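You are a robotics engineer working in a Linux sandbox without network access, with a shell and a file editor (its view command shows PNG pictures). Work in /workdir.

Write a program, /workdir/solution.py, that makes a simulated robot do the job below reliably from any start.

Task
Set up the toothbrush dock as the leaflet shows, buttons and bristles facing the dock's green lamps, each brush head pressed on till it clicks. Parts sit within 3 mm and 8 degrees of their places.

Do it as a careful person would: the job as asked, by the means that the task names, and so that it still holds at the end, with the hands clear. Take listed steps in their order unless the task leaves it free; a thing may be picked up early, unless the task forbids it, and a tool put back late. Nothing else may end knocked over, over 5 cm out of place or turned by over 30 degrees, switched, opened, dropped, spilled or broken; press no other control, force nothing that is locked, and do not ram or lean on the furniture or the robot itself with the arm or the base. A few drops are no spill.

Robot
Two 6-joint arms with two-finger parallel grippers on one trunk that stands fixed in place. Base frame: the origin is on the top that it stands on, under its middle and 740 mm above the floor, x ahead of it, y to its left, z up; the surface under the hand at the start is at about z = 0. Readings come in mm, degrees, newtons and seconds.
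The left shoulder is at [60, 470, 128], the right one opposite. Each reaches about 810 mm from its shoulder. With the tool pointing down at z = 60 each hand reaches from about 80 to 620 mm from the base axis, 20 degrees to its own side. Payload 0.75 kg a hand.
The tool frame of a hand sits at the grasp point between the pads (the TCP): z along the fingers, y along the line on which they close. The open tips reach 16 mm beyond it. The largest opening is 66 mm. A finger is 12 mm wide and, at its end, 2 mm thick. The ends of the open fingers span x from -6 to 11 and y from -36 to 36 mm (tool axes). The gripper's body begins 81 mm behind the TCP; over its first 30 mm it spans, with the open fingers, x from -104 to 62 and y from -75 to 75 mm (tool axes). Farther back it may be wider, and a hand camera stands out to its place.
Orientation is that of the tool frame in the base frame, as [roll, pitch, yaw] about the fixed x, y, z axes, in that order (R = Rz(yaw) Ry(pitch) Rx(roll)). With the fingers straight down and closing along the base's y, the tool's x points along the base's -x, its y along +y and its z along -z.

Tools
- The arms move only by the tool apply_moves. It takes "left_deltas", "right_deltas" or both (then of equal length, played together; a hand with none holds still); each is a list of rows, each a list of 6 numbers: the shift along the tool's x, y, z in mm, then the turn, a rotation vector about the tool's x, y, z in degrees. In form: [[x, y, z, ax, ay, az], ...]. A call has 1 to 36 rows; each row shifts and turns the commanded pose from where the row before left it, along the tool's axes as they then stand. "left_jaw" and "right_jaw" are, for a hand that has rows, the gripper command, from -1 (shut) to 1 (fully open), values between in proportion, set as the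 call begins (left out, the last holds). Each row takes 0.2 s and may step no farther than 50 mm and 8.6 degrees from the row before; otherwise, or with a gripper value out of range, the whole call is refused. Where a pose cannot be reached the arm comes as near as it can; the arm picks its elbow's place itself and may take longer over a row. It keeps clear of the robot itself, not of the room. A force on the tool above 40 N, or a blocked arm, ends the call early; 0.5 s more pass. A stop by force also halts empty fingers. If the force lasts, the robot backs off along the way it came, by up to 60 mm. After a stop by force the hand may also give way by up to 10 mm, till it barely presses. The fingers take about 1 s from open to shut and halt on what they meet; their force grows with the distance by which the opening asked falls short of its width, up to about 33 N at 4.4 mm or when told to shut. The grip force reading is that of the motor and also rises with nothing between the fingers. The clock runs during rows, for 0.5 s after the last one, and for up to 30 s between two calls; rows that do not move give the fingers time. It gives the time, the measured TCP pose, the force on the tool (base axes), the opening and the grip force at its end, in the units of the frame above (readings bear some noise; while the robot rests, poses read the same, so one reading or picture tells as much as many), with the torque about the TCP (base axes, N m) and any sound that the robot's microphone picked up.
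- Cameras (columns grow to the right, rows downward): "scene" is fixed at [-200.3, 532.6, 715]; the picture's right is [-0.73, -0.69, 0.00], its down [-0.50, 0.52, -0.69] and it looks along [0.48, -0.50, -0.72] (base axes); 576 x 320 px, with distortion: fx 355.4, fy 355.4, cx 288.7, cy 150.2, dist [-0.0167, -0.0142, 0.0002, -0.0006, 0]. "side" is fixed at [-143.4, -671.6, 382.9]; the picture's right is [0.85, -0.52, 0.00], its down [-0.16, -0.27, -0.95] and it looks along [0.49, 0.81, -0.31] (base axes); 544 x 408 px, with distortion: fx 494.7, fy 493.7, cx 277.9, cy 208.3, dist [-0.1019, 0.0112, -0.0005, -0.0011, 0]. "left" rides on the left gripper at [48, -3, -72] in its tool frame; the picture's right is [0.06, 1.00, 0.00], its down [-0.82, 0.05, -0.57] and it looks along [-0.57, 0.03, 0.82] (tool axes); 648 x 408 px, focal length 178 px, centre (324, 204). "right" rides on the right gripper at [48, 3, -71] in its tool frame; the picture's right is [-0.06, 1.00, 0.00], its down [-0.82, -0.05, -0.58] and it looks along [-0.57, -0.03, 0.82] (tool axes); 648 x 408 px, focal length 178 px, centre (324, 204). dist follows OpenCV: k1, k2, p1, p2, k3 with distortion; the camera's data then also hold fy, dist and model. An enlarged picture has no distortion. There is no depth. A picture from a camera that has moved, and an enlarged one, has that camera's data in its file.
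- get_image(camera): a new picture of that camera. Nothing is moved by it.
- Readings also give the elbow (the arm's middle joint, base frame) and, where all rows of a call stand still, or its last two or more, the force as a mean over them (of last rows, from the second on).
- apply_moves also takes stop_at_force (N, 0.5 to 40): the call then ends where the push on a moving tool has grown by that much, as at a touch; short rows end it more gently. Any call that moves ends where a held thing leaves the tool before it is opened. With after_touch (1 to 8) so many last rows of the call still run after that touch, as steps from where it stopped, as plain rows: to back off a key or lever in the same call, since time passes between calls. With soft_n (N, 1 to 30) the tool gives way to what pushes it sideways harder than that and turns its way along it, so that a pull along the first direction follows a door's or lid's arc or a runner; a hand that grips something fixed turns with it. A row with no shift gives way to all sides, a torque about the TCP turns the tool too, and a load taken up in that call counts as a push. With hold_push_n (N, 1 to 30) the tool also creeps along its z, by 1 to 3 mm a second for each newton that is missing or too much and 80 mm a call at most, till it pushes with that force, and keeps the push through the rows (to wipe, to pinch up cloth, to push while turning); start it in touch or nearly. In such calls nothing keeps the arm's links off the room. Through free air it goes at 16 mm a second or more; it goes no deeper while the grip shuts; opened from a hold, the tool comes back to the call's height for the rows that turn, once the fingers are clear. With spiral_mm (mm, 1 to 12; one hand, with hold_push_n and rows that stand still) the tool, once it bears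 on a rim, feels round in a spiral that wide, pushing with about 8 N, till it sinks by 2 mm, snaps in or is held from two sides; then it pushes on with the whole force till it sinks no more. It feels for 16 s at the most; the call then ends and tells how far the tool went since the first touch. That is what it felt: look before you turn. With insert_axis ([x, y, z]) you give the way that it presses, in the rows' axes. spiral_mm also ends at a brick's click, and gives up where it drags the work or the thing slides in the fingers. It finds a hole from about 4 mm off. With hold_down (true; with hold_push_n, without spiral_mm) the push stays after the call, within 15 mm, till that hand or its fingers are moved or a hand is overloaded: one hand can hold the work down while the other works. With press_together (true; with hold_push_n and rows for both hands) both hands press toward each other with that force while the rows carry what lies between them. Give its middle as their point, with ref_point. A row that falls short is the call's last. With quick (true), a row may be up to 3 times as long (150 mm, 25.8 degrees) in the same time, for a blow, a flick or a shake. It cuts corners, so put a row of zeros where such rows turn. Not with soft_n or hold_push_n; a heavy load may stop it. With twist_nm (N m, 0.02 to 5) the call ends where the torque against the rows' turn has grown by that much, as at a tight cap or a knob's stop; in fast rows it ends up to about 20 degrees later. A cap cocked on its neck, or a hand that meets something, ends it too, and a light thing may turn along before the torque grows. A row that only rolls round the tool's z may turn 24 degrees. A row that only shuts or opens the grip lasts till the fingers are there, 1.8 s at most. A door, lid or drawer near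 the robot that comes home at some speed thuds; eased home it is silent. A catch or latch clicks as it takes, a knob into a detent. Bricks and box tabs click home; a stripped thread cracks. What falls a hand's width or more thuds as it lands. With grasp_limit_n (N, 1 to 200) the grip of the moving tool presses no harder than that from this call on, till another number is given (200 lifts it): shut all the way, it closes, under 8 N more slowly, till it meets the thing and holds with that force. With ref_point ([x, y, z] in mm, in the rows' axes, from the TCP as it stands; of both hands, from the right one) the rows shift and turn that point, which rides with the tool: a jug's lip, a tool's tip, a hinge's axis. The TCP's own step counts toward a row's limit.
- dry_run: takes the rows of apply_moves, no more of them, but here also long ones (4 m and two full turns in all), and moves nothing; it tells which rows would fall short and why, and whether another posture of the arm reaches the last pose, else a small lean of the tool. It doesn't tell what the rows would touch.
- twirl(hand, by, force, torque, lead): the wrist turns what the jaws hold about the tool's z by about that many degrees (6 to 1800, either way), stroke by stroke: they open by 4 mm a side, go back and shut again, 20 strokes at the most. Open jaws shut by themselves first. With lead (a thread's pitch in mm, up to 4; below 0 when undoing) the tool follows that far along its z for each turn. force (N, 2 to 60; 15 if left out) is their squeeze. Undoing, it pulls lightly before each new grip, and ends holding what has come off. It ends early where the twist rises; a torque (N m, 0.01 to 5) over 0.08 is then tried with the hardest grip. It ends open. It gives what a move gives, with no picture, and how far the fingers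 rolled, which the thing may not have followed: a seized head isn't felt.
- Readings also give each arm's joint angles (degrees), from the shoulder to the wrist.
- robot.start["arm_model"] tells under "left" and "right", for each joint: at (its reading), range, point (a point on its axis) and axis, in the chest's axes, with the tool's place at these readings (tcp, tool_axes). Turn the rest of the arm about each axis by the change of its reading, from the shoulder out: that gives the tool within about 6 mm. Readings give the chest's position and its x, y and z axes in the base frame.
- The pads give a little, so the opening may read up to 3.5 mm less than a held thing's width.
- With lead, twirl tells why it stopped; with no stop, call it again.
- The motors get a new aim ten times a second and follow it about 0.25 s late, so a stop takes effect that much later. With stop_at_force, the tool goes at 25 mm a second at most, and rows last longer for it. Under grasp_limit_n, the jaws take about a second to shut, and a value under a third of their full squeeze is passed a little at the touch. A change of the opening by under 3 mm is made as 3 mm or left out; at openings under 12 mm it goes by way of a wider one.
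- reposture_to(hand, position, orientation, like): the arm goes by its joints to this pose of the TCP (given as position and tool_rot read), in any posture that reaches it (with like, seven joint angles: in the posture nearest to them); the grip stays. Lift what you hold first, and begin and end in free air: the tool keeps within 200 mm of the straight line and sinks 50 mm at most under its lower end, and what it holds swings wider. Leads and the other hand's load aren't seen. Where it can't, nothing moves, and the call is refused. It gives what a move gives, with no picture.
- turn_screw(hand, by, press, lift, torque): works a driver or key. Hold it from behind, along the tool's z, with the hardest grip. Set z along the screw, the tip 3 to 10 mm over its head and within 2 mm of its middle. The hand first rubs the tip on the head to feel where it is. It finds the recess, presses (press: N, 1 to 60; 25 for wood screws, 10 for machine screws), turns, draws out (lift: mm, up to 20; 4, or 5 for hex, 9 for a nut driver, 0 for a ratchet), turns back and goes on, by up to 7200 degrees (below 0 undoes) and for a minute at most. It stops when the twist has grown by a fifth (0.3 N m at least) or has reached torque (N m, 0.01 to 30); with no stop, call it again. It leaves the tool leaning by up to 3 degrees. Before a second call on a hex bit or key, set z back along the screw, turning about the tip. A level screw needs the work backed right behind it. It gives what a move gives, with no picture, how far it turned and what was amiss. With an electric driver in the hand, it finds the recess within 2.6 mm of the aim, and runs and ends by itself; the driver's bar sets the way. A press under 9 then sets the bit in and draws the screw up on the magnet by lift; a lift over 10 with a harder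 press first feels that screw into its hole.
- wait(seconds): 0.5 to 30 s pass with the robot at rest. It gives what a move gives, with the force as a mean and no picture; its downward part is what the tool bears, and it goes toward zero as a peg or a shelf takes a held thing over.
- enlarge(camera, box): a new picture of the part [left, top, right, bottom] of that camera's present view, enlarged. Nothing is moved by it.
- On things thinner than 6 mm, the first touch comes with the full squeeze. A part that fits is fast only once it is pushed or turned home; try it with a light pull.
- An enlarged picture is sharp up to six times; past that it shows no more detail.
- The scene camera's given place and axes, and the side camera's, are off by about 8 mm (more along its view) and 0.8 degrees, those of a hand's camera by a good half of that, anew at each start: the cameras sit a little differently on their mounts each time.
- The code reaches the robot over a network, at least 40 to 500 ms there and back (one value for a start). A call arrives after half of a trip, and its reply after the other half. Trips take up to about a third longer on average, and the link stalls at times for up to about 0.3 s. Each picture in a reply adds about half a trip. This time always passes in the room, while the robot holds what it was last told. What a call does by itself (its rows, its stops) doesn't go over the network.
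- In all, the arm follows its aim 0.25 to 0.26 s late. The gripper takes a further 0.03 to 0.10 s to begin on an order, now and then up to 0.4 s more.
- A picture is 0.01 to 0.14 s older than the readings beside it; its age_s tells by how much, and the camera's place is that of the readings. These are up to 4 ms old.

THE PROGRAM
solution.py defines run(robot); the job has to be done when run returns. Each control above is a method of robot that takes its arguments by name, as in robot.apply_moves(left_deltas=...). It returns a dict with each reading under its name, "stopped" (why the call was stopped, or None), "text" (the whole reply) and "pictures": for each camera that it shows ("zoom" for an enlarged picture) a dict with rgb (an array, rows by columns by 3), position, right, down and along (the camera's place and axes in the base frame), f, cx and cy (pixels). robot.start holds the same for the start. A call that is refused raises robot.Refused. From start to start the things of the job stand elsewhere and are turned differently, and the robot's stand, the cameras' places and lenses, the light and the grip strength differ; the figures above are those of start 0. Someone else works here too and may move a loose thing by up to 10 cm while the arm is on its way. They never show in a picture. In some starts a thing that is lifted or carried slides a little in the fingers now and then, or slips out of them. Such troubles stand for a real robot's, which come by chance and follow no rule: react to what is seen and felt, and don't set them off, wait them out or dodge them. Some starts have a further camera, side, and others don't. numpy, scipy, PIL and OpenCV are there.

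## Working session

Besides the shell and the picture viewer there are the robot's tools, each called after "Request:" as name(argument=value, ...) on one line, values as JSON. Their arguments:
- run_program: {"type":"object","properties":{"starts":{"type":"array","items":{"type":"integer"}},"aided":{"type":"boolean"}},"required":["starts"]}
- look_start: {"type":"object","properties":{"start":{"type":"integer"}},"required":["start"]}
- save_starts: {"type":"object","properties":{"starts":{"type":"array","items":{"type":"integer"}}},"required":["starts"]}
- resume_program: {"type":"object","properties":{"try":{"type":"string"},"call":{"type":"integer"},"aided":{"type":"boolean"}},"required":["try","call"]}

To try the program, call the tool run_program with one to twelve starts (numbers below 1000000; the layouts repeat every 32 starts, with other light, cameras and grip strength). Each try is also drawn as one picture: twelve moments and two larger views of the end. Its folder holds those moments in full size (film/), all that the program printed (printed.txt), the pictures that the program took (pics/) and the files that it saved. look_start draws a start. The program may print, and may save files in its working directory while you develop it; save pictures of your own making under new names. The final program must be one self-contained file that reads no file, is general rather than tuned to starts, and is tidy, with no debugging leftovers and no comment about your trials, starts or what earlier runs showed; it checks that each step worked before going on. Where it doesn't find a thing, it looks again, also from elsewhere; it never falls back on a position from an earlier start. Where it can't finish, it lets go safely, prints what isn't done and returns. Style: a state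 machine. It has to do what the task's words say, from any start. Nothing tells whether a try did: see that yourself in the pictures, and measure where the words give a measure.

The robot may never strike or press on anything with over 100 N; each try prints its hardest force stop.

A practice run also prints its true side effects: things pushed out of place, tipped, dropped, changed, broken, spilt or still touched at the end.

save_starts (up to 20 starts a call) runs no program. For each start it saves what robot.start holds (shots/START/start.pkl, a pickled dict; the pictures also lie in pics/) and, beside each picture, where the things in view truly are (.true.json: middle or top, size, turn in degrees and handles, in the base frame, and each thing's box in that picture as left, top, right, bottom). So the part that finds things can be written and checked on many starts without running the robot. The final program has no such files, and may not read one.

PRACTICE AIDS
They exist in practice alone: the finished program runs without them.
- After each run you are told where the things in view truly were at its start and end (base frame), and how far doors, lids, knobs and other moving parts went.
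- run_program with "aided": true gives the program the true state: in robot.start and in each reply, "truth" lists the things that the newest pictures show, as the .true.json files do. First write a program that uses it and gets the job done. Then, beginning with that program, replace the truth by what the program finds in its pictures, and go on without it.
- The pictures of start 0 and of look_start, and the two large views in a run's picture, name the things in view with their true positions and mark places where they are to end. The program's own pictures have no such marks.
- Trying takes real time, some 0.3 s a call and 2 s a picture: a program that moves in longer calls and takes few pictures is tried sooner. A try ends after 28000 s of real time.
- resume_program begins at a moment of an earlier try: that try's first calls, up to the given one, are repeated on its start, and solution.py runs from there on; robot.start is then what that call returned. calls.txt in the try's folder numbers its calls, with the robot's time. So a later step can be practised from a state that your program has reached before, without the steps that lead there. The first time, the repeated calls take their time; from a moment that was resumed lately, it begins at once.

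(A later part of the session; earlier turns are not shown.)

```bash
cd /workdir/dev && sed -n 286,445p m8_job.py
```

```text
                    self.forget(self.dock)
                return

    def is_free(self, thing, T):
        """Whether a thing can be here without cutting into another."""
        others = [(other, other.T) for other in self.eyes.known(but=thing) if other is not thing.holder and other.holder is not thing]
        return Space(self.arms[0], None, others).room_for(carry(T, thing.inner)[None], 0.0)[0] > 1

    def candidates(self, thing, views):
        """Poses at which to look for a thing: where it stood, on what carried it; in its holder; wherever its colour shows."""
        support, holder = thing.rests_on, thing.holder
        if thing.was is not None:
            yield support.T @ inv(support.was) @ thing.was if support and support.T is not None else thing.was
        thing.rests_on, thing.faced, evidence = None, thing.kind != "handle", self.evidence(thing, views)
        if holder and holder.T is not None:
            slots = holder.T @ upright(0, 0, 0, 180.0 * (holder.T[0, 1] < 0)) @ np.array(holder.slots)
            yield from (T for T in slots[np.argsort(-evidence.scores(slots).sum(0))] if self.is_free(thing, T))
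        last = thing.fell_at if thing.was is None else thing.was[:3, 3]
        for area in [TABLE_AREA] if last is None else [last[:2, None] + (-135, 135), TABLE_AREA]:
            trace("guesses", thing.name, [(round(score, 2), six(T).round()) for score, T in guesses(evidence, area)])  # DEV
            yield from (T for score, T in guesses(evidence, area) if self.is_free(thing, T))
        thing.rests_on = support

    def find(self, thing, views):
        for T in self.candidates(thing, views):
            arm = self.inspect(thing, T, self.arms_near(T))
            if arm:
                holder = thing.holder
                in_holder = holder and holder.T is not None and np.linalg.norm((holder.T @ np.array(holder.slots) - thing.T)[:, :3, 3], axis=1).min() < 7
                thing.rests_on, level = (holder, holder.slots[0][2, 3]) if in_holder else (None, 0.0)
                thing.level = level if abs(thing.T[2, 3] - level) < 3.5 and lean_of(thing.T) < 3 else None
                for step in self.steps:
                    if step.part is thing and step.on_base:
                        self.judge(step, arm)
                return

    def remeasure(self, arm, thing, cov, focus=None):
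        """Checks that a thing is where it was, and takes its place as this camera now sees it."""
        if not (self.eyes.measure(arm, thing, cov, focus) or self.eyes.measure(arm, thing, cov + loose_spread(thing.T, 6, 6))):
            raise Lost(thing)

    def see_load(self, arm):
        """Measures how the part sits in the fingers, and tells whether it has slid much."""
        before = arm.in_hand
        if not self.eyes.measure_load(arm):
            raise Interrupted("the part doesn't show in the fingers")
        return np.abs(six(inv(before) @ arm.in_hand)).max() > 4

    def judge(self, step, arm):
        """Judges a step whose part this arm has just measured."""
        self.eyes.measure(arm, step.base, loose_spread(step.base.T, 1.0, 0.7), step.focus)
        step.judge()

    def review(self, step):
        """Judges a step anew from a good view of its part, and of the head that the part may carry."""
        part, postures, seen = step.part, [], False
        part.sighted = False
        for arm in 2 * self.arms_near(part.T):
            if self.visit(arm, part, part.T, -part.T[:3, 1] if part.kind == "handle" else None, postures):
                postures.append(arm.q)
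                if self.eyes.measure(arm, part, loose_spread(part.T, 1.5, 2.5)):
                    for other in self.steps:
                        head = other.part
                        if head.kind == "head" and head in part.riders and self.eyes.measure(arm, head, loose_spread(head.T, 1.0, 3.0)):
                            other.judge()
                    self.judge(step, arm)
                    seen = True
                    if part.kind != "handle" or part.sighted:
                        break
        if postures and not seen:
            raise Lost(part)

    # ------------------------------------------------------------ states

    def raise_hands(self):
        for arm in self.arms:
            self.rise(arm, max(CLEAR_HEIGHT - arm.tool[2, 3], 0), 25.0)
        for arm in self.arms:
            arm.travel([self.lookout(arm, PARKING)], 36.0)
            self.parked.add(arm)
        for arm in self.arms:
            for place in LOOKOUTS[0]:
                self.go(arm, self.lookout(arm, place), FULL_OPENING)
                self.eyes.picture(arm)
                pics = []
                for opening in (FULL_OPENING, 24.0):
                    arm.set_opening(opening)
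                    pics.append(self.eyes.picture(arm, carry(arm.tool, box_corners((14, opening + 24, 26), (3, 0, 4))), 12.0))
                if self.eyes.find_fingers(arm, pics):
                    break
        return State.SURVEY

    def survey(self):
        self.searching = True
        for attempt in range(len(LOOKOUTS)):
            views = self.look_around(attempt)
            trace_views(self, views)  # DEV
            if self.leaflet.T is None:
                self.guess_leaflet(views)
            if len(self.eyes.calibration.sightings) < 8:
                self.find_dock_first(views)
                if self.dock.T is None:
                    continue
            for thing in self.sought(MOST_SEARCHES):
                if thing.rests_on in (None, thing.holder) or thing.rests_on.T is not None:
                    self.find(thing, views)
            if not self.sought(MOST_SEARCHES):
                break
        for thing in self.things:
            thing.misses = thing.misses + 1 if thing.T is None else 0
        self.searching = False
        trace_survey(self)  # DEV
        return self.going_on()

    def going_on(self):
        """The state from which to go on after an interruption."""
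        if not any(arm.load for arm in self.arms):
            return State.CHOOSE
        if self.step.failures >= MOST_FAILURES + 3:
            return State.LET_GO
        return State.CARRY if self.step.ready and self.carries < 3 and self.step.failures < MOST_FAILURES else State.PUT_ASIDE

    def planner(self):
        part = self.step.part
        return Planner(self.arms, self.placed(but=part), part, self.step.seat if self.step.ready else None)

    def choose(self):
        """Takes the next step that is open and can be done, and plans the part's next move."""
        for self.step in self.errands[:1]:
            if self.step.part.T is not None and self.step.failures < MOST_FAILURES + 2:
                self.plan = self.planner().best(self.step.barred, aside=True)
                if self.plan:
                    trace_plan(self)  # DEV
                    return State.PICK
        self.errands = []
        steps = [step for step in self.steps if not step.done and step.failures < MOST_FAILURES and step.part.T is not None and step.ready]
        if not steps:
            self.step = self.plan = None
            return State.SURVEY if self.sought(MOST_SEARCHES) else State.VERIFY
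        self.step = step = self.first_of([step for step in steps if step.part.kind == steps[0].part.kind])
        if step.part.kind == "handle" and not (step.part.sighted or step.front_sought or lies(step.part.T)):
            return State.FIND_FRONT
        self.plan = self.planner().best(step.barred)
        if self.plan:
            trace_plan(self)  # DEV
            return State.PICK
        step.failures += 3
        self.errands = self.errands_to_free(step)
        if not self.errands:
            raise Lost(step.part)
        return State.CHOOSE

    def first_of(self, steps):
        """The first of these steps, unless it takes another order to keep the earlier parts from shutting in a later seat."""
        def seat_cost(step, before):
            placed = dict(self.placed(but=step.part)) | {other.part: other.seat for other in before}
            planner = Planner(self.arms, list(placed.items()), step.part, step.seat)
            return min(planner.seat_costs(arm, grasps_of(step.part, EYE)).min() for arm in self.arms)

        if len(steps) == 1 or steps[0].part.kind == "ring":
```

```bash
cd /workdir/dev && cat m7_eyes.py
```

```text
from m6_space import *  # BUILD-DROP
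# ---------------------------------------------------------------- finding and measuring things

TABLE_COLOUR = np.array([82.4, 63.2, 50.7])   # as it looks where white is neutral
TABLE_AREA = ((-210, 660), (-500, 620))
CLEAR_ROWS = 150                              # the fingers hide what lies below this row of a hand's picture
PANEL, FLANKS = (np.array([(side * x, y, z) for side in (-1, 1) for z in (58, 66, 74, 82, 90, 108)]) for x, y in ((3.5, -14.6), (8.8, -10.8)))
PANEL_TURNS = np.arange(-180.0, 180.0, 3.0)
LAMPS = np.array([(k * POST_PITCH + x, -31, DOCK_TOP) for k in (-1, 0, 1) for x in (-4, 0, 4)], float)
BLUR = {"leaflet": 40.0, "dock": 6.0}          # by which a white thing's place in a picture is in doubt
FLAT_KINDS = ("dock", "holder", "tray")
LEAST_SHARE = {"dock": 0.6, "tray": 0.55, "holder": 0.45, "leaflet": 0.3, "handle": 0.5, "ring": 0.6, "head": 0.66}


def table_gain(pic):
    """The gain that gives the table its usual colour, or None if too little of it shows."""
    x, y = mesh(np.arange(-60, 560, 8), np.arange(-420, 460, 8))
    uv = pic.project(np.column_stack([x, y, 0 * x]))
    uv = uv[pic.holds(uv)].astype(int)
    r, g, b = pic.raw[uv[:, 1], uv[:, 0]].T
    brown = (r > 1.12 * g) & (r > 1.3 * b) & (r > 30)
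    return TABLE_COLOUR / np.median([r[brown], g[brown], b[brown]], 1) if brown.sum() > 150 else None


def silhouette(pic, corners):
    """The pixels covered by the hull of some points."""
    mask = np.zeros(pic.raw.shape[:2], np.uint8)
    local = carry(inv(pic.camera), corners)
    pairs = (local[:, None] + np.linspace(0, 1, 9)[:, None, None, None] * (local[None] - local[:, None])).reshape(-1, 3)
    ahead = local if local[:, 2].min() > 8 else pairs[pairs[:, 2] > 8]
    if len(ahead) > 2:
        uv = np.clip(pic.centre + pic.f * ahead[:, :2] / ahead[:, 2:], -5000, 5000)
        cv2.fillConvexPoly(mask, cv2.convexHull(uv.round().astype(np.int32)), 1)
    return mask > 0


def open_view(pic, things, rods):
    """The pixels that show neither the fingers nor one of these things and rods."""
    hulls = [carry(pic.arm.tool_at(pic.q), finger_hull(pic.opening, side)) for side in (-1, 1)]
    for thing in things:
        grown = thing.shape.corners[:, None] + box_corners([BLUR.get(thing.kind, 0.0)] * 3, 0)
        hulls.append(carry(thing.T, grown.reshape(-1, 3) if thing.kind in BLUR else thing.shape.corners))
    hulls += [np.vstack([end + around(r, (-20, 20), 10) for end in (a, b)]) for a, b, r in rods]
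    hidden = np.any([silhouette(pic, hull) for hull in hulls], 0)
    return cv2.dilate(hidden.astype(np.uint8), np.ones((3, 3), np.uint8)) == 0


class Evidence:
    """Where in some pictures the colour of a thing shows."""

    def __init__(self, pics, thing, known=(), cargo=()):
        self.thing, self.maps = thing, []
        self.floors = [other for other in known if other.kind in FLAT_KINDS and thing.fell_at is not None]
        hiding = [other for other in known if other not in self.floors or other.stuff == thing.stuff or other.stuff == SLATE and thing.stuff == BLACK]
        for pic in pics:
            like = cv2.blur(search_likeness(pic.rgb, thing.stuff), (2, 2))
            seen = open_view(pic, hiding, pic.robot_rods if thing.stuff in (BLACK, SLATE) else ())
            for tray in (floor for floor in self.floors if floor.kind == "tray" and thing.stuff == WHITE):
                seen |= silhouette(pic, carry(tray.T, tray.inner)) & open_view(pic, [other for other in hiding if other.kind != "dock"], ())
            if any(piece.kind == "tray" for piece in cargo):
                like = np.maximum(like, search_likeness(pic.rgb, SLATE))
            for stuff in {piece.stuff for piece in cargo}:
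                seen &= search_likeness(pic.rgb, stuff) < np.maximum(like, 0.5)
            self.maps.append((pic, np.pad(like * seen, 1), np.pad(seen, 1)))

    def _sample(self, points):
        for pic, like, seen in self.maps:
            u, v = np.moveaxis(np.clip(pic.project(points) + 1.5, 0, pic.size + 1).astype(int), -1, 0)
            yield like[v, u], seen[v, u]

    def scores(self, poses):
        """Each picture's vote on each pose: up to 0.6 where colour fills the thing and ends with it, 0 where nothing shows."""
        inner = [(like - 0.4 * seen).mean(-1) for like, seen in self._sample(carry(poses, self.thing.inner))]
        outer = [like.mean(-1) for like, _ in self._sample(carry(poses, self.thing.outer))]
        return np.array(inner) - 0.6 * np.array(outer)

    def best(self, poses, count=3, apart=35.0):
        """The likeliest of these poses, well apart from each other, with their scores."""
        found = []
        if len(poses):
            scores = np.concatenate([self.scores(poses[k:k + 4000]).sum(0) for k in range(0, len(poses), 4000)])
            middles = carry(poses, self.thing.middle[None])[:, 0]
            while len(found) < count and scores.max() > 0.08:
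                k = scores.argmax()
                found.append((float(scores[k]), poses[k]))
                scores[np.linalg.norm(middles - middles[k], axis=1) < apart] = -1
        return found

    def spread_over(self, rest, area, step, yaws):
        """Poses all over an area, in one way of resting, where the thing's colour shows at all."""
        x, y = mesh(np.arange(*area[0], step), np.arange(*area[1], step))
        spots, middle = np.column_stack([x, y, 0 * x]), carry(rest, self.thing.inner).mean(0)
        nearby = (spots + np.outer(self.ground(spots) + middle[2], UP))[:, None] + around(0.3 * self.thing.size[1], [0], 4)
        shows = np.max([like.mean(-1) for like, _ in self._sample(nearby)], 0)
        rows = np.argsort(-shows)[:min((shows > 0.3).sum(), 60000 // len(yaws))]
        turns = pose(R=spin(2, np.asarray(yaws, float))) @ shifted(rest, middle * (-1, -1, 0))
        poses = shifted(turns[None], spots[rows, None]).reshape(-1, 4, 4)
        return self.rested(poses) if self.floors and len(poses) else poses

    def ground(self, points):
        """The height of what lies beneath these points."""
        heights, slack = np.zeros(points.shape[:-1]), 10.0 if self.thing.kind == "tray" else 3.0
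        for floor in self.floors:
            local = carry(inv(floor.T), points)[..., :2]
            tops = [((np.abs(local) < floor.size[:2] / 2).all(-1), TRAY_FLOOR if floor.kind == "tray" else floor.size[2])]
            tops += [((np.abs(local - place[:2, 3]) < np.maximum(half[:2], slack)).all(-1), place[2, 3] + half[2]) for place, half in floor.boxes]
            tops += [(np.linalg.norm(local - top[:2], axis=-1) < radius + slack, top[2] + radius) for _, top, radius in floor.rods]
            heights = np.maximum(heights, np.max([over * (floor.T[2, 3] + height) for over, height in tops], 0))
        return heights

    def rested(self, poses):
        """Poses on the table, raised and tilted so that the thing lies as low as it can on what is beneath it."""
        points = carry(poses, self.thing.inner)
        middles, heights = points.mean(1), self.ground(points)
        rises, slopes = heights.max(1), np.zeros((len(poses), 2))
        rows = np.flatnonzero(np.ptp(heights, axis=1) > 0)
        heights, levers = heights[rows], (points - middles[:, None])[rows, :, :2]
        for slope in np.column_stack(mesh(*[np.linspace(-0.56, 0.56, 15)] * 2)):
            rise = (heights - levers @ slope).max(1) + 5 * slope @ slope
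            lower = rise < rises[rows]
            rises[rows[lower]], slopes[rows[lower]] = rise[lower], slope
        x, y = np.degrees(np.arctan(slopes.T))
        return shifted(turned_about(poses, middles, spin(0, y) @ spin(1, -x)), np.outer(rises, UP))


def search_likeness(rgb, stuff):
    """Likeness in a picture whose brightness is known from the table."""
    top = rgb.max(-1)
    brightness = {WHITE: ramp(top, 105, 140), WOOD: ramp(top, 90, 115), SLATE: ramp(top, 45, 65) * ramp(top, 175, 145), BLACK: ramp(top, 80, 55)}
    return (likeness(rgb, stuff) * brightness.get(stuff, 1.0)).astype(np.float32)


def guesses(evidence, area=TABLE_AREA):
    """The likeliest poses of a thing that stands on the table or has fallen over."""
    thing, all_round = evidence.thing, np.arange(0, 360, 10)
    if thing.kind == "leaflet":
        x, y, yaw = mesh(np.arange(400, 760, 12), np.arange(-400, 500, 12), np.arange(-126, -52, 4))
        return evidence.best(pose(np.column_stack([x, y, 0 * x]), spin(2, yaw)), apart=70)
    if thing.kind in FLAT_KINDS:
        return evidence.best(evidence.spread_over(EYE, area, 7, np.arange(0, 180, 6)))
    lying = pose((0, 0, thing.size[0] / 2), spin(0, -90.0))
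    if thing.kind == "ring":
        on_edge = evidence.best(evidence.spread_over(lying, area, 3, all_round[:18]), 1) if thing.fell_at is not None else []
        return evidence.best(evidence.spread_over(EYE, area, 3, [0])) + on_edge
    return evidence.best(np.concatenate([evidence.spread_over(EYE, area, 4, [0]), evidence.spread_over(lying, area, 6, all_round)]), 4)


def loose_spread(T, across, yaw, up=0.5, lean=0.3):
    """Covariance, in a thing's axes, of a doubt that is given along and about the table's axes, at the thing's origin."""
    return moved_spread(pose(R=T[:3, :3].T), spread_of(across, across, up, lean, lean, yaw))


def levelled(thing, T, cov):
    """A prior pose and its covariance, with the height and lean put right for a thing that stands on something known."""
    if thing.level is None:
        return T, cov
    free = np.array([1, 1, 0, 0, 0, 1])
    return upright(*T[:2, 3], thing.level, yaw_of(T)), cov * np.outer(free, free) + spread_of(0.5, 0.5, 0.9, 0.6, 0.6, 0)


def spins(*angles):
    return pose(R=spin(2, np.array(angles, float)))


def spins_of(thing):
    """Turns about its axis from which to begin the fit of a thing that may have spun."""
    return spins(0, -14, 14, -30, 30, -50, 50) if thing.kind == "head" else spins(0)


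def panel_votes(pic, T, others):
    """For each turn of a handle: how well a white panel stands out from the flanks there, and whether it would be in full sight."""
    eye, poses = pic.camera[:3, 3], T @ pose(R=spin(2, PANEL_TURNS))
    points = np.stack([carry(poses, PANEL), carry(poses, FLANKS)])
    uv, local_eye = pic.project(points), carry(inv(poses), eye[None])
    to_panel, to_flank = unit(local_eye - PANEL), unit(local_eye - FLANKS)
    flat = unit(to_panel[..., :2])
    seen = (to_panel[..., 1] < -0.05) & ((to_flank * unit(FLANKS * (1, 1, 0))).sum(-1) > 0.05) & pic.holds(uv).all(0)
    seen &= np.abs(PANEL[:, 0] * flat[..., 1] - PANEL[:, 1] * flat[..., 0]) < 12
    for shape, place in others:
        hidden = shape.blocks(carry(inv(place), eye), carry(inv(place), points.reshape(-1, 3)), 2.5)
        seen &= ~hidden.reshape(points.shape[:-1]).any(0)
    a, b = pic.colours(uv[0]), pic.colours(uv[1])
    white = ramp(saturation(a), 0.24, 0.12) * ramp(a.min(-1), 55, 95)
    edge = np.maximum(ramp(np.log((a.min(-1) + 5) / (b.min(-1) + 5)), 0.15, 0.45), ramp(saturation(b) - saturation(a), 0.08, 0.2))
    votes = (white * edge * seen).sum(1) / np.maximum(seen.sum(1), 8)
    return gaussian_filter1d(votes, 1.5, mode="wrap"), seen.sum(1) >= 6


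def better(near, far):
    """The fit near the expected pose, unless the one from a wider search is clearly better; it takes more to believe in a spin."""
    if not (near and far):
        return near or far
    spun = abs(yaw_of(inv(near.T) @ far.T)) > 8
    return far if far.merit > near.merit + (0.08 if spun else 0.04) else near


class Eyes:
    def __init__(self, robot, arms, things):
        self.robot, self.things = robot, things
        self.calibration, self.dice = Calibration(arms), np.random.default_rng(0)
        self.lens = {arm.side: Picture(robot.start["pictures"][arm.side]) for arm in arms}
        self.gain = {side: table_gain(lens) for side, lens in self.lens.items()}

    def known(self, but=None):
        return [thing for thing in self.things if thing.T is not None and thing is not but]

    def picture(self, arm, points=None, pad=6.0):
        """The whole view of a hand's camera, or the part of it that holds these points."""
        if points is None:
            reply = self.robot.get_image(camera=arm.side)
        else:
            lens = self.lens[arm.side]
            lens.camera = arm.camera_at(arm.q)
            uv = np.clip(lens.project(points), 0, lens.size)
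            size = lens.size * np.clip(((np.ptp(uv, axis=0) + 2 * pad) / lens.size).max(), 1 / 6, 1)
            corner = np.clip((uv.min(0) + uv.max(0) - size) / 2, 0, lens.size - size)
            reply = self.robot.enlarge(camera=arm.side, box=[float(v) for v in (*corner, *(corner + size))])
        arm.listen(reply)
        pic = Picture(reply["pictures"][arm.side if points is None else "zoom"])
        pic.arm, pic.opening, pic.q = arm, arm.opening, arm.posture_in(pic)
        pic.camera = arm.camera_at(pic.q)
        pic.robot_rods = [rod for other in self.calibration.arms for rod in arm_rods(other)[:3 if other is arm else 5]]
        gain = table_gain(pic) if points is None else None
        self.gain[arm.side] = self.gain[arm.side] if gain is None else gain
        if self.gain[arm.side] is not None:
            pic.rgb = pic.raw * self.gain[arm.side].astype(np.float32)
        if arm.load:
            arm.load.put(arm.tool_at(pic.q) @ arm.in_hand)
        return pic

    def in_the_way(self, eye, thing, T):
        """The shapes and poses of things that may stand between an eye and this thing."""
        sight, found = carry(T, thing.middle) - eye, []
        placed = [(other, other.T) for other in self.known(but=thing)]
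        if thing.T is None and thing.was is not None:
            placed += [(other, T @ inv(thing.was) @ other.was) for other in self.things if other.rests_on is thing and other.T is None]
        for other, place in placed:
            offset = carry(place, other.middle) - eye
            gap = np.linalg.norm(offset - sight * np.clip(offset @ sight / (sight @ sight), 0, 1))
            if gap < (np.linalg.norm(other.size) + np.linalg.norm(thing.size)) / 2 and other not in thing.riders:
                found.append((other.shape, place))
        return found

    def hiding(self, pic, thing, T):
        return self.in_the_way(pic.camera[:3, 3], thing, T) + [(finger_cover(pic.opening), pic.arm.tool_at(pic.q))]

    def shows(self, arm, q, thing, focus=None):
        """How many points of a thing's outline the camera would see from a posture, past the fingers and their load."""
        lens, tool = self.lens[arm.side], arm.tool_at(q)
        lens.camera = arm.camera_at(q)
        others = [(shape, T) for shape, T in self.in_the_way(lens.camera[:3, 3], thing, thing.T) if shape is not arm.load.shape]
        uv = sight_lines(lens, thing.whole(thing.T, lens.camera), thing.T, others + [(arm.load.shape, tool @ arm.in_hand), (finger_cover(arm.opening), tool)])[0]
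        box = lens.project(carry(thing.T, thing.shape.corners if focus is None else focus))
        return int(((uv > box.min(0)) & (uv < box.max(0))).all(1).sum())

    def fit(self, pic, thing, T, cov, starts=(EYE,), expected=False):
        """The best fit of a thing's outline from one or more starts, or None; less of it need show just where it is expected."""
        others = self.hiding(pic, thing, T)
        fit = best_fit([pic], thing.whole(T, pic.camera), [(T @ start, moved_spread(pose(R=start[:3, :3].T), cov)) for start in starts], others)
        trace_fit([pic], thing, T, cov, others, fit, starts)  # DEV
        near = expected and np.linalg.norm(carry(fit.T, thing.middle) - carry(T, thing.middle)) < (6.0 if fit.share > 0.9 else 3.0)
        share, count = (min(LEAST_SHARE[thing.kind], 0.42 if thing.kind == "handle" else 0.48), 20) if near else (LEAST_SHARE[thing.kind], 55 if thing.kind in ("dock", "tray") else 26)
        return fit if fit.share >= share and fit.count >= count else None

    def measure(self, arm, thing, cov, focus=None):
        """Whether a thing is about where it was last seen; if so, it takes the place at which this camera sees it."""
        pic = self.picture(arm, carry(thing.T, thing.shape.corners if focus is None else focus), 10.0)
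        T, cov = levelled(thing, thing.T, cov + self.calibration.doubt(arm, pic.q, thing.T, thing.mark, thing.last_view))
        fit = self.fit(pic, thing, T, cov, expected=True)
        if not fit or fit.share < (0.85 if thing.kind == "head" else 0.65):
            fit = better(fit, self.fit(pic, thing, *levelled(thing, T, 5 * cov), spins_of(thing)))
        if fit:
            thing.put(fit.T)
            thing.mark, thing.last_view = None, (arm, pic.q)
            if thing.kind == "handle":
                self.find_panel(pic, thing)
        return fit is not None

    def find_panel(self, pic, handle):
        """Turns a handle's pose to where its panel shows; if the panel is missing from where it should be, the front is unknown again."""
        votes, in_sight = panel_votes(pic, handle.T, self.hiding(pic, handle, handle.T) + [(rider.shape, rider.T) for rider in handle.riders])
        turn, ahead = PANEL_TURNS[votes.argmax()], np.abs(PANEL_TURNS) <= 12
        trace("panel", handle.name, handle.faced, votes.max(), turn, votes[ahead].max(), in_sight[ahead].all())  # DEV
        T = handle.T @ upright(0, 0, 0, turn)
        squarely = votes.max() > 0.42 and panel_faces(T, pic.camera)
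        if votes.max() > 0.42 and not handle.faced or squarely and (abs(turn) > 4 or not handle.sighted):
            handle.faced, handle.sighted = True, squarely
            fit = self.fit(pic, handle, T, spread_of(0.7, 0.7, 0.7, 0.4, 0.4, 4), spins(0, -7, 7), expected=True)
            handle.put(fit.T if fit else T)
        elif votes[ahead].max() < 0.15 and in_sight[ahead].all() and panel_faces(handle.T, pic.camera):
            handle.faced = handle.sighted = False

    def measure_load(self, arm):
        """Whether the part shows in the fingers; if so, the arm learns how it sits there, since it may have slid."""
        part = arm.load
        pad = pose(carry(inv(arm.in_hand), PAD), inv(arm.in_hand)[:3, :3])
        pic = self.picture(arm, carry(part.T, part.shape.corners), 14.0)
        fit = self.fit(pic, part, part.T, moved_spread(pad, spread_of(1.0, 0.5, 1.0, 0.7, 1.3, 1.3)), expected=True)
        slides = [pad @ step_of((0, 0, 0, 0, tilt, 0)) @ inv(pad) for tilt in (-13, 13)] + list(spins_of(part))
        fit = better(fit, self.fit(pic, part, part.T, moved_spread(pad, spread_of(4, 1, 4, 2, 6, 5)), slides))
        if fit:
            part.put(fit.T)
            arm.in_hand = inv(arm.tool_at(pic.q)) @ fit.T
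        return fit is not None

    def identify(self, arm, thing, T, cov, mark=None):
        """Fits a thing of which only the rough place is known; gives the fit, or None, and the picture."""
        cov = cov + self.calibration.doubt(arm, arm.q, T, mark)
        reach = 2.5 * np.sqrt(np.linalg.eigvalsh(cov[:3, :3]).max())
        pic = self.picture(arm, carry(T, thing.bounds(reach / 2)))
        places = [T]
        if reach > 10 and thing.kind != "leaflet":
            places.append(self._centred(pic, thing, T, reach))
            cov = cov * min(1.0, (25 / reach) ** 2) + loose_spread(T, 2, 2 * (thing.kind != "ring"), min(reach / 5, 8), min(reach / 25, 1.5))
        if lies(T):
            places.append(places[-1] @ turned_about(EYE, thing.inner.mean(0), spin(1, 180.0)))
        new_dock = thing.kind == "dock" and T is not thing.was
        turns = spins(*range(0, 360, 60 if thing.kind == "head" else 180 if new_dock else 360))
        fit = self.fit(pic, thing, T, cov + spread_of(0, 0, 0, 0, 0, 18 * (thing.kind == "head")), [inv(T) @ place @ turn for place in places for turn in turns])
        if fit and new_dock and likeness(pic.colours(pic.project(carry(fit.T, LAMPS))), LAMP).mean() < 0.25:
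            fit = None
        return fit, pic

    def _centred(self, pic, thing, T, reach):
        """The pose near T at which the thing's colour best fills its outline."""
        yaws = (-12, -8, -4, 0, 4, 8, 12) if thing.kind != "ring" and (thing.size[0] > 100 or lies(T)) else [0]
        x, y, yaw = mesh(*[np.linspace(-reach, reach, 21)] * 2, yaws)
        middle = carry(T, thing.middle)
        poses = shifted(turned_about(T, middle, spin(2, yaw)), np.column_stack([x, y, 0 * x]))
        scores = Evidence([pic], thing).scores(poses)[0]
        good = scores > scores.max() - 0.02
        return shifted(turned_about(T, middle, spin(2, yaw[good].mean())), (x[good].mean(), y[good].mean(), 0))

    def find_fingers(self, arm, pics):
        """Sets where the camera sits on the hand from pictures of the fingers."""
        place, cov, found = EYE, spread_of(4.5, 3, 4.8, 0.3, 0.3, 0.3), False
        for pic in pics:
            pic.camera = arm.mount
            fit = fit_pose([pic], finger_shape(pic.opening), place, cov, rounds=6)
            trace("fingers", arm.side, six(fit.T), fit.share)  # DEV
            if fit.share > 0.6:
                place, cov, found = fit.T, np.linalg.inv(np.linalg.inv(cov) + fit.info / 4), True
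        arm.eye = inv(place) @ arm.mount
        arm.set_errors(arm.errors)
        return found

    def viewpoints(self, space, thing, T, facing=None, unlike=()):
        """Joint angles from which an arm sees the whole thing, the best first; the more they differ from some, the better."""
        arm, lens, dice = space.arm, self.lens[space.arm.side], self.dice
        middle, count = carry(T, thing.middle), 5000
        places = np.column_stack([middle[:2] + dice.normal(size=(count, 2)) * 170 + (0 if facing is None else 70 * facing[:2]), dice.uniform(np.clip(space.floor + 45, 120, 325), 350, count)])
        turns = tool_down(dice.uniform(-180, 180, count), dice.uniform(-28, 32, count)) @ spin(0, dice.uniform(-12, 12, count))
        if facing is not None:
            x, y = (places[::2] - middle).T[:2]
            turns[::2] = tool_down(np.degrees(np.arctan2(y, x)), dice.uniform(-35, 45, len(x)))
        q = arm.joints_for(pose(places, turns))
        q = q[(joint_room(q) > 5) & (np.abs(places[:, 1]) < 540)]
        cameras = arm.camera_at(q)
        local = carry(inv(cameras), carry(T, thing.inner if thing.kind == "leaflet" else thing.bounds(10)))
        uv = lens.centre + lens.f * local[..., :2] / np.maximum(local[..., 2:], 1)
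        between_fingers = (np.abs(uv[..., 0] - lens.centre[0]) < 45) & (uv[..., 1] > 8) & (uv[..., 1] < 340) & (facing is not None)
        outside = (((uv < (60, 8)) | (uv > (lens.size[0] - 60, CLEAR_ROWS))).any(-1) & ~between_fingers).mean(-1)
        sight = cameras[:, :3, 3] - middle
        slope = unit(sight)[:, 2]
        cost = 12 * outside + np.linalg.norm(sight, axis=1) / 130 + 4 * ramp(slope, 0.75, 0.35) + np.linalg.norm((q - arm.goal) * JOINT_COST, axis=1) / 130
        if facing is not None:
            cost -= 25 * np.minimum(unit(sight) @ facing, 0.36) + 3 * np.minimum(unit(sight[:, :2]) @ facing[:2], 0.9)
        if len(unlike):
            cost -= np.minimum(np.linalg.norm((q[:, None] - np.array(unlike)) * (1, 1, 1, 1.5, 1.5, 0.5), axis=2).min(1) / 25, 4.5)
        rows = np.argsort(cost)
        rows = rows[outside[rows] < (0.55 if thing.kind == "leaflet" else 0.3)][:200]
        if len(rows):
            room = space.gaps(q[rows], FULL_OPENING)
            cost[rows] += np.where(room.min(1) > 22, 3 * ramp(room[:, 1:].min(1), 45, 22), np.inf)
            rows = rows[np.argsort(cost[rows])[:min(25, np.isfinite(cost[rows]).sum())]]
        points = carry(T, thing.inner) + 2 * UP
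        for row in rows:
            eye = cameras[row, :3, 3]
            hidden = np.zeros(len(points), bool)
            for shape, place in self.in_the_way(eye, thing, T):
                hidden |= shape.blocks(carry(inv(place), eye), carry(inv(place), points), 0.0)
            cost[row] += 6 * hidden.mean()
        return q[rows[np.argsort(cost[rows])]]


def load_balls(arm):
    """Balls that fill what the hand holds, in the tool's frame."""
    if not arm.load:
        return np.zeros((0, 4))
    return np.vstack([np.column_stack([carry(arm.in_hand @ offset, piece.balls[:, :3]), piece.balls[:, 3]]) for piece, offset in arm.load.pieces])
```

```bash
cd /workdir/dev && python3 vf.py 039_start79 103 106 108 109 111 113 && echo ok
```

```text
ok
```

View /tmp/a.png

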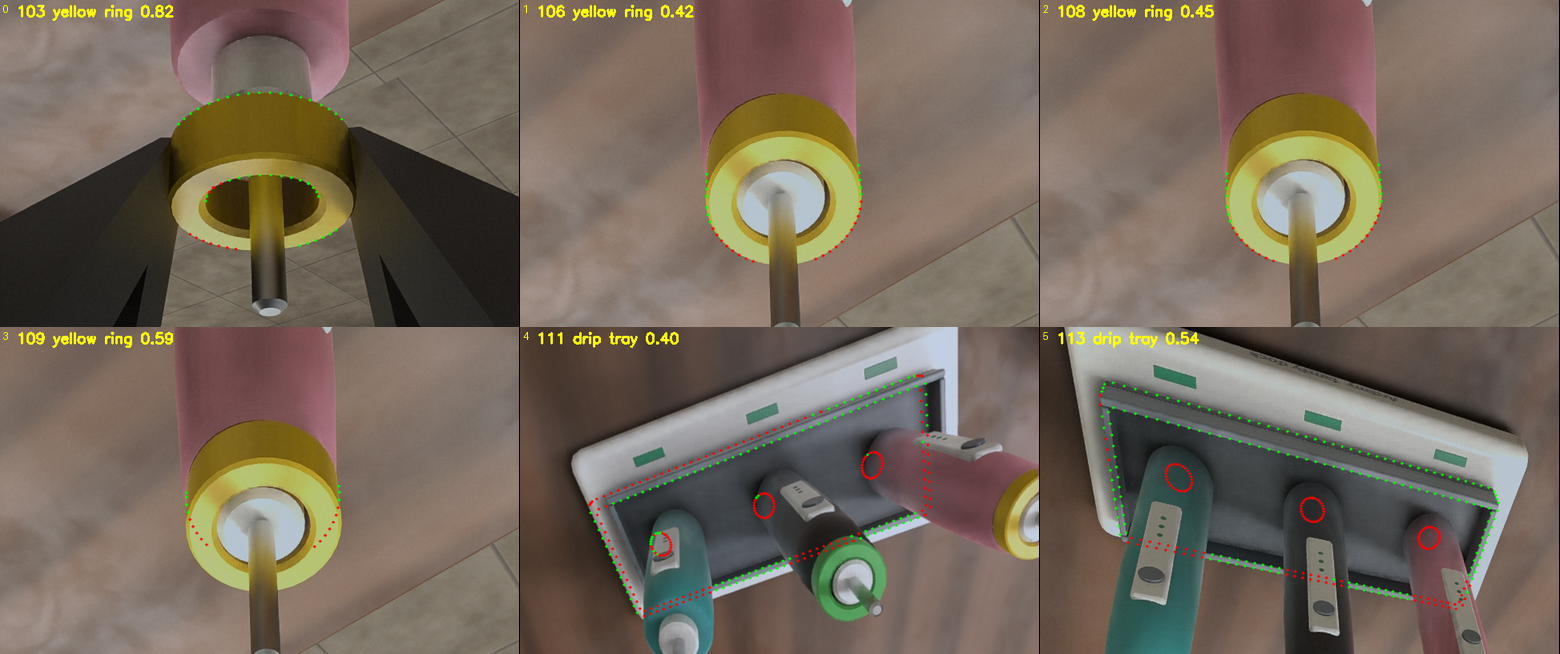

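```bash
cd /workdir/dev && cat m3_edge.py
```

```text
from m2_shape import *  # BUILD-DROP
from scipy.ndimage import gaussian_filter1d  # BUILD-TOP
# ---------------------------------------------------------------- pictures and edge fitting

HUES = {WOOD: (37, 5, 0.28), PINK: (-15, 16, 0.22), TEAL: (178, 16, 0.3), YELLOW: (49, 7, 0.52),   # hue, its range, least vividness
        GREEN: (125, 22, 0.36), ORANGE: (22, 7, 0.62), LAMP: (150, 22, 0.2)}
EDGE_BIAS = 1.9       # pixels; neighbouring edge points err together, so each counts for little
SHAPE_ERROR = 0.12    # mm by which an outline may differ from its model
MOST_SURPRISE = 7.0   # standard deviations by which a fit may lie off its guess


class Picture:
    """A picture, white-balanced, with its camera's pose in whatever frame the things in it are sought."""

    def __init__(self, data):
        self.rgb = self.raw = np.asarray(data["rgb"], np.float32)
        self.f, self.centre = float(data["f"]), np.array([data["cx"], data["cy"]]) - 0.5
        self.size = np.array(self.raw.shape[1::-1])
        u, _, vt = np.linalg.svd(np.column_stack([data["right"], data["down"], data["along"]]))
        self.given = pose(data["position"], u @ vt)
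        self.camera = self.given
        self.arm, self.q, self.opening = None, None, None   # the arm that took it, as it then stood

    def project(self, points):
        c = carry(inv(self.camera), points)
        return self.centre + self.f * c[..., :2] / np.maximum(c[..., 2:], 1.0)

    def rays(self, uv):
        uv = (np.atleast_2d(uv) - self.centre) / self.f
        return unit(np.column_stack([uv, np.ones(len(uv))])) @ self.camera[:3, :3].T

    def at_height(self, uv, z):
        d = self.rays(uv)
        return self.camera[:3, 3] + d * ((z - self.camera[2, 3]) / np.minimum(d[:, 2], -1e-3))[:, None]

    def holds(self, uv, border=2):
        return ((uv > border) & (uv < self.size - 1 - border)).all(-1)

    def colours(self, uv):
        uv = np.asarray(uv, np.float32)
        return cv2.remap(self.rgb, uv[..., 0], uv[..., 1], cv2.INTER_LINEAR, borderMode=cv2.BORDER_REPLICATE)


def saturation(rgb):
    return np.ptp(rgb, axis=-1) / (rgb.max(-1) + 12)


def vividness(rgb):
    """Saturation that stays high where a bright colour is washed out by glare."""
    return np.ptp(rgb, axis=-1) / np.minimum(rgb.max(-1) + 12, 165)


def hue_match(rgb, stuff):
    r, g, b = np.moveaxis(rgb, -1, 0)
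    middle, width, _ = HUES[stuff]
    return ramp(np.abs(wrap(np.degrees(np.arctan2(np.sqrt(3) * (g - b), 2 * r - g - b)) - middle)), width + 8, width)


def likeness(rgb, stuff):
    """How well colours fit a stuff, from 0 to 1."""
    top, sat = rgb.max(-1), saturation(rgb)
    if stuff not in HUES:
        warm = (rgb[..., 0] - rgb[..., 2]) / (top + 12)
        if stuff in (WHITE, ROUNDED):
            return ramp(sat, 0.36, 0.2) * ramp(top, 50, 90)
        if stuff == SHADED:
            return ramp(sat, 0.36, 0.2) * ramp(top, 15, 35)
        if stuff == BLACK:
            return ramp(warm, 0.3, 0.14) * ramp(top, 150, 100) * ramp(sat, 0.45, 0.3)
        if stuff == STEEL:
            return ramp(sat, 0.6, 0.4)
        return ramp(warm, 0.16, 0.04) * ramp(sat, 0.42, 0.3)
    weakest = HUES[stuff][2]
    return hue_match(rgb, stuff) * ramp(vividness(rgb), weakest - 0.12, weakest)


def find_edges(pic, uv, normal, stuff, reach, keep=3):
    """The best few edges along each normal: their offsets in pixels and their merits."""
    offsets = np.arange(-reach - 5, reach + 6)
    along = np.column_stack([-normal[:, 1], normal[:, 0]])
    grid = uv[:, None] + offsets[None, :, None] * normal[:, None]
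    profile = np.mean([pic.colours(grid + k * along[:, None]) for k in (-2, -1, 0, 1, 2)], 0)
    slope = gaussian_filter1d(profile, 1.0, axis=1, order=1)
    inside = (np.roll(profile, 2, 1) + np.roll(profile, 3, 1)) / 2
    outside = (np.roll(profile, -2, 1) + np.roll(profile, -3, 1)) / 2
    strength = np.linalg.norm(slope, axis=2)
    shading = 0.7 * np.roll(strength, 3, 1) * (stuff == ROUNDED)[:, None]   # the soft slope of a rounded edge is no outline
    merit = 1 - np.exp(-np.maximum(strength - shading - 1.0, 0) / (3 + 0.04 * np.minimum(inside.max(2), outside.max(2))))
    for kind in np.unique(stuff):
        rows = stuff == kind
        a, b = inside[rows], outside[rows]
        fits = likeness(a, kind)
        if kind in (WHITE, ROUNDED):
            fits *= np.maximum(ramp(a.min(2) - b.min(2), 0, 0.12 * a.min(2) + 8), ramp(saturation(b) - saturation(a), 0.05, 0.2))
        elif kind == SHADED:
            contrast = np.log((a.mean(2) + 10) / (b.mean(2) + 10))
            fits *= np.maximum(np.maximum(ramp(contrast, 0, 0.15), 0.7 * ramp(-contrast, 0.1, 0.5)), ramp(saturation(b) - saturation(a), 0.05, 0.2))
        elif kind in (BLACK, BUTTON):
            fits = np.maximum(fits * ramp(b.max(2) - a.max(2), -4, 10), ramp(b.max(2) / (a.max(2) + 5), 1.35, 1.8) * ramp(a.max(2), 125, 95))
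        elif kind == SLATE:
            fits *= 1 - 0.8 * likeness(b, kind) * ramp(np.abs(a.max(2) - b.max(2)), 70, 35)
        elif kind != STEEL:
            paler = ramp(vividness(a) - vividness(b), 0.02, 0.16)
            fits = hue_match(a, kind) * ramp(vividness(a) / HUES[kind][2], 0.5, 0.8) * np.maximum(paler, 1 - 0.8 * hue_match(b, kind))
        merit[rows] *= fits
    before, after = np.roll(strength, 1, 1), np.roll(strength, -1, 1)
    merit *= (strength >= before) & (strength > after) & (np.abs(offsets) <= reach) & pic.holds(grid, 3)
    best = np.argsort(-merit, 1)[:, :keep]
    fine = offsets + np.clip(0.5 * (before - after) / np.minimum(before - 2 * strength + after, -1e-6), -0.5, 0.5)
    return np.take_along_axis(fine, best, 1), np.take_along_axis(merit, best, 1)


def sight_lines(pic, shape, T, others=(), margin=1.5):
    """A thing's unhidden outline in a picture: pixels, normals, stuff, and pixels moved per step of its pose."""
    M = inv(pic.camera) @ T
    points, normals, stuff = shape.outline(inv(M)[:3, 3])
    c = carry(M, points)
    uv = pic.centre + pic.f * c[:, :2] / np.maximum(c[:, 2:], 1.0)
    ok = (c[:, 2] > 12) & pic.holds(uv, 4)
    for other, place in others:
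        if ok.any():
            back = inv(place)
            ok[ok] = ~other.blocks(carry(back, pic.camera[:3, 3]), carry(back @ T, points[ok]), margin)
    points, normals, stuff, c, uv = points[ok], normals[ok], stuff[ok], c[ok], uv[ok]
    flat = (normals @ M[:3, :3].T)[:, :2]
    scale = pic.f / (c[:, 2] * np.linalg.norm(flat, axis=1))
    return uv, unit(flat), stuff, np.hstack([normals, np.radians(np.cross(points, normals))]) * scale[:, None]


class Fit:
    """A pose found in pictures, the information that the edges gave about it, and the share of outline found."""

    def __init__(self, T, info, share=0.0, count=0, miss=9.0, surprise=0.0):
        self.T, self.info, self.count, self.miss, self.surprise = T, info, count, miss, surprise
        self.share = share if surprise < MOST_SURPRISE else 0.0
        self.merit = self.share - 0.15 * miss - 0.004 * surprise ** 2


def fit_pose(pics, shape, T, cov, others=(), start=None, rounds=5, margin=1.5):
    """Fits a shape's outline to the edges in pictures, given a prior pose and its covariance in the shape's axes."""
    prior, weight = T, np.linalg.inv(cov)
    T, spread = (T, cov) if start is None else (start, cov / 5)
    fit = Fit(T, np.zeros((6, 6)))
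    for turn in range(rounds):
        rows, found, merits = [], [], []
        for pic in pics:
            uv, normal, stuff, J = sight_lines(pic, shape, T, others, margin)
            if len(uv):
                doubt = np.sqrt(np.einsum("ij,jk,ik->i", J, spread, J))
                offsets, merit = find_edges(pic, uv, normal, stuff, int(np.clip(2.5 * np.percentile(doubt, 85) + 3, 4, 70)))
                rows.append(J), found.append(offsets), merits.append(merit)
        if sum(map(len, rows)) < 8:
            return fit
        J, found, merits = np.vstack(rows), np.vstack(found), np.vstack(merits)
        doubt = np.sqrt(np.einsum("ij,jk,ik->i", J, spread, J))
        away, step = six(inv(prior) @ T), np.zeros(6)
        for shrink in (1.5, 1.0, 0.7, 0.5, 0.35, 0.25, 0.17, 0.12):
            width = np.maximum(doubt * shrink, 0.7)[:, None]
            miss = found - (J @ step)[:, None]
            vote = merits * np.exp(-0.5 * (miss / width) ** 2)
            vote /= vote.sum(1, keepdims=True) + 0.08
            vote /= width ** 2 + EDGE_BIAS ** 2
            info = (J * vote.sum(1, keepdims=True)).T @ J
            step = np.linalg.solve(info + weight, J.T @ (vote * found).sum(1) - weight @ away)
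        T = T @ step_of(step)
        slack = np.hypot(1, SHAPE_ERROR * np.linalg.norm(J[:, :3], axis=1))
        miss = np.where(merits > 0.15, np.abs(found - (J @ step)[:, None]), 99).min(1) / slack
        good, away = miss < 1.5, six(inv(prior) @ T)
        fit = Fit(T, info, good.mean(), good.sum(), np.sqrt(np.mean(miss[good] ** 2)) if good.any() else 9.0, np.sqrt(away @ weight @ away))
        spread = spread * 0.12
        if turn >= 1 and np.percentile(doubt, 85) < 6 and np.abs(J @ step).max() < 1.0:
            break
    return fit


def best_fit(pics, shape, priors, others):
    """The best fit from several prior poses; while it is poor, it is begun again from scattered poses."""
    fit, (T, cov) = max(((fit_pose(pics, shape, *prior, others), prior) for prior in priors), key=lambda pair: pair[0].merit)
    steps = np.random.default_rng(0).multivariate_normal(np.zeros(6), cov, 4)
    for step in np.vstack([steps, -steps]):
        if fit.share > 0.88:
            break
        fit = max(fit, fit_pose(pics, shape, T, cov, others, T @ step_of(step)), key=lambda fit: fit.merit)
    return fit
```

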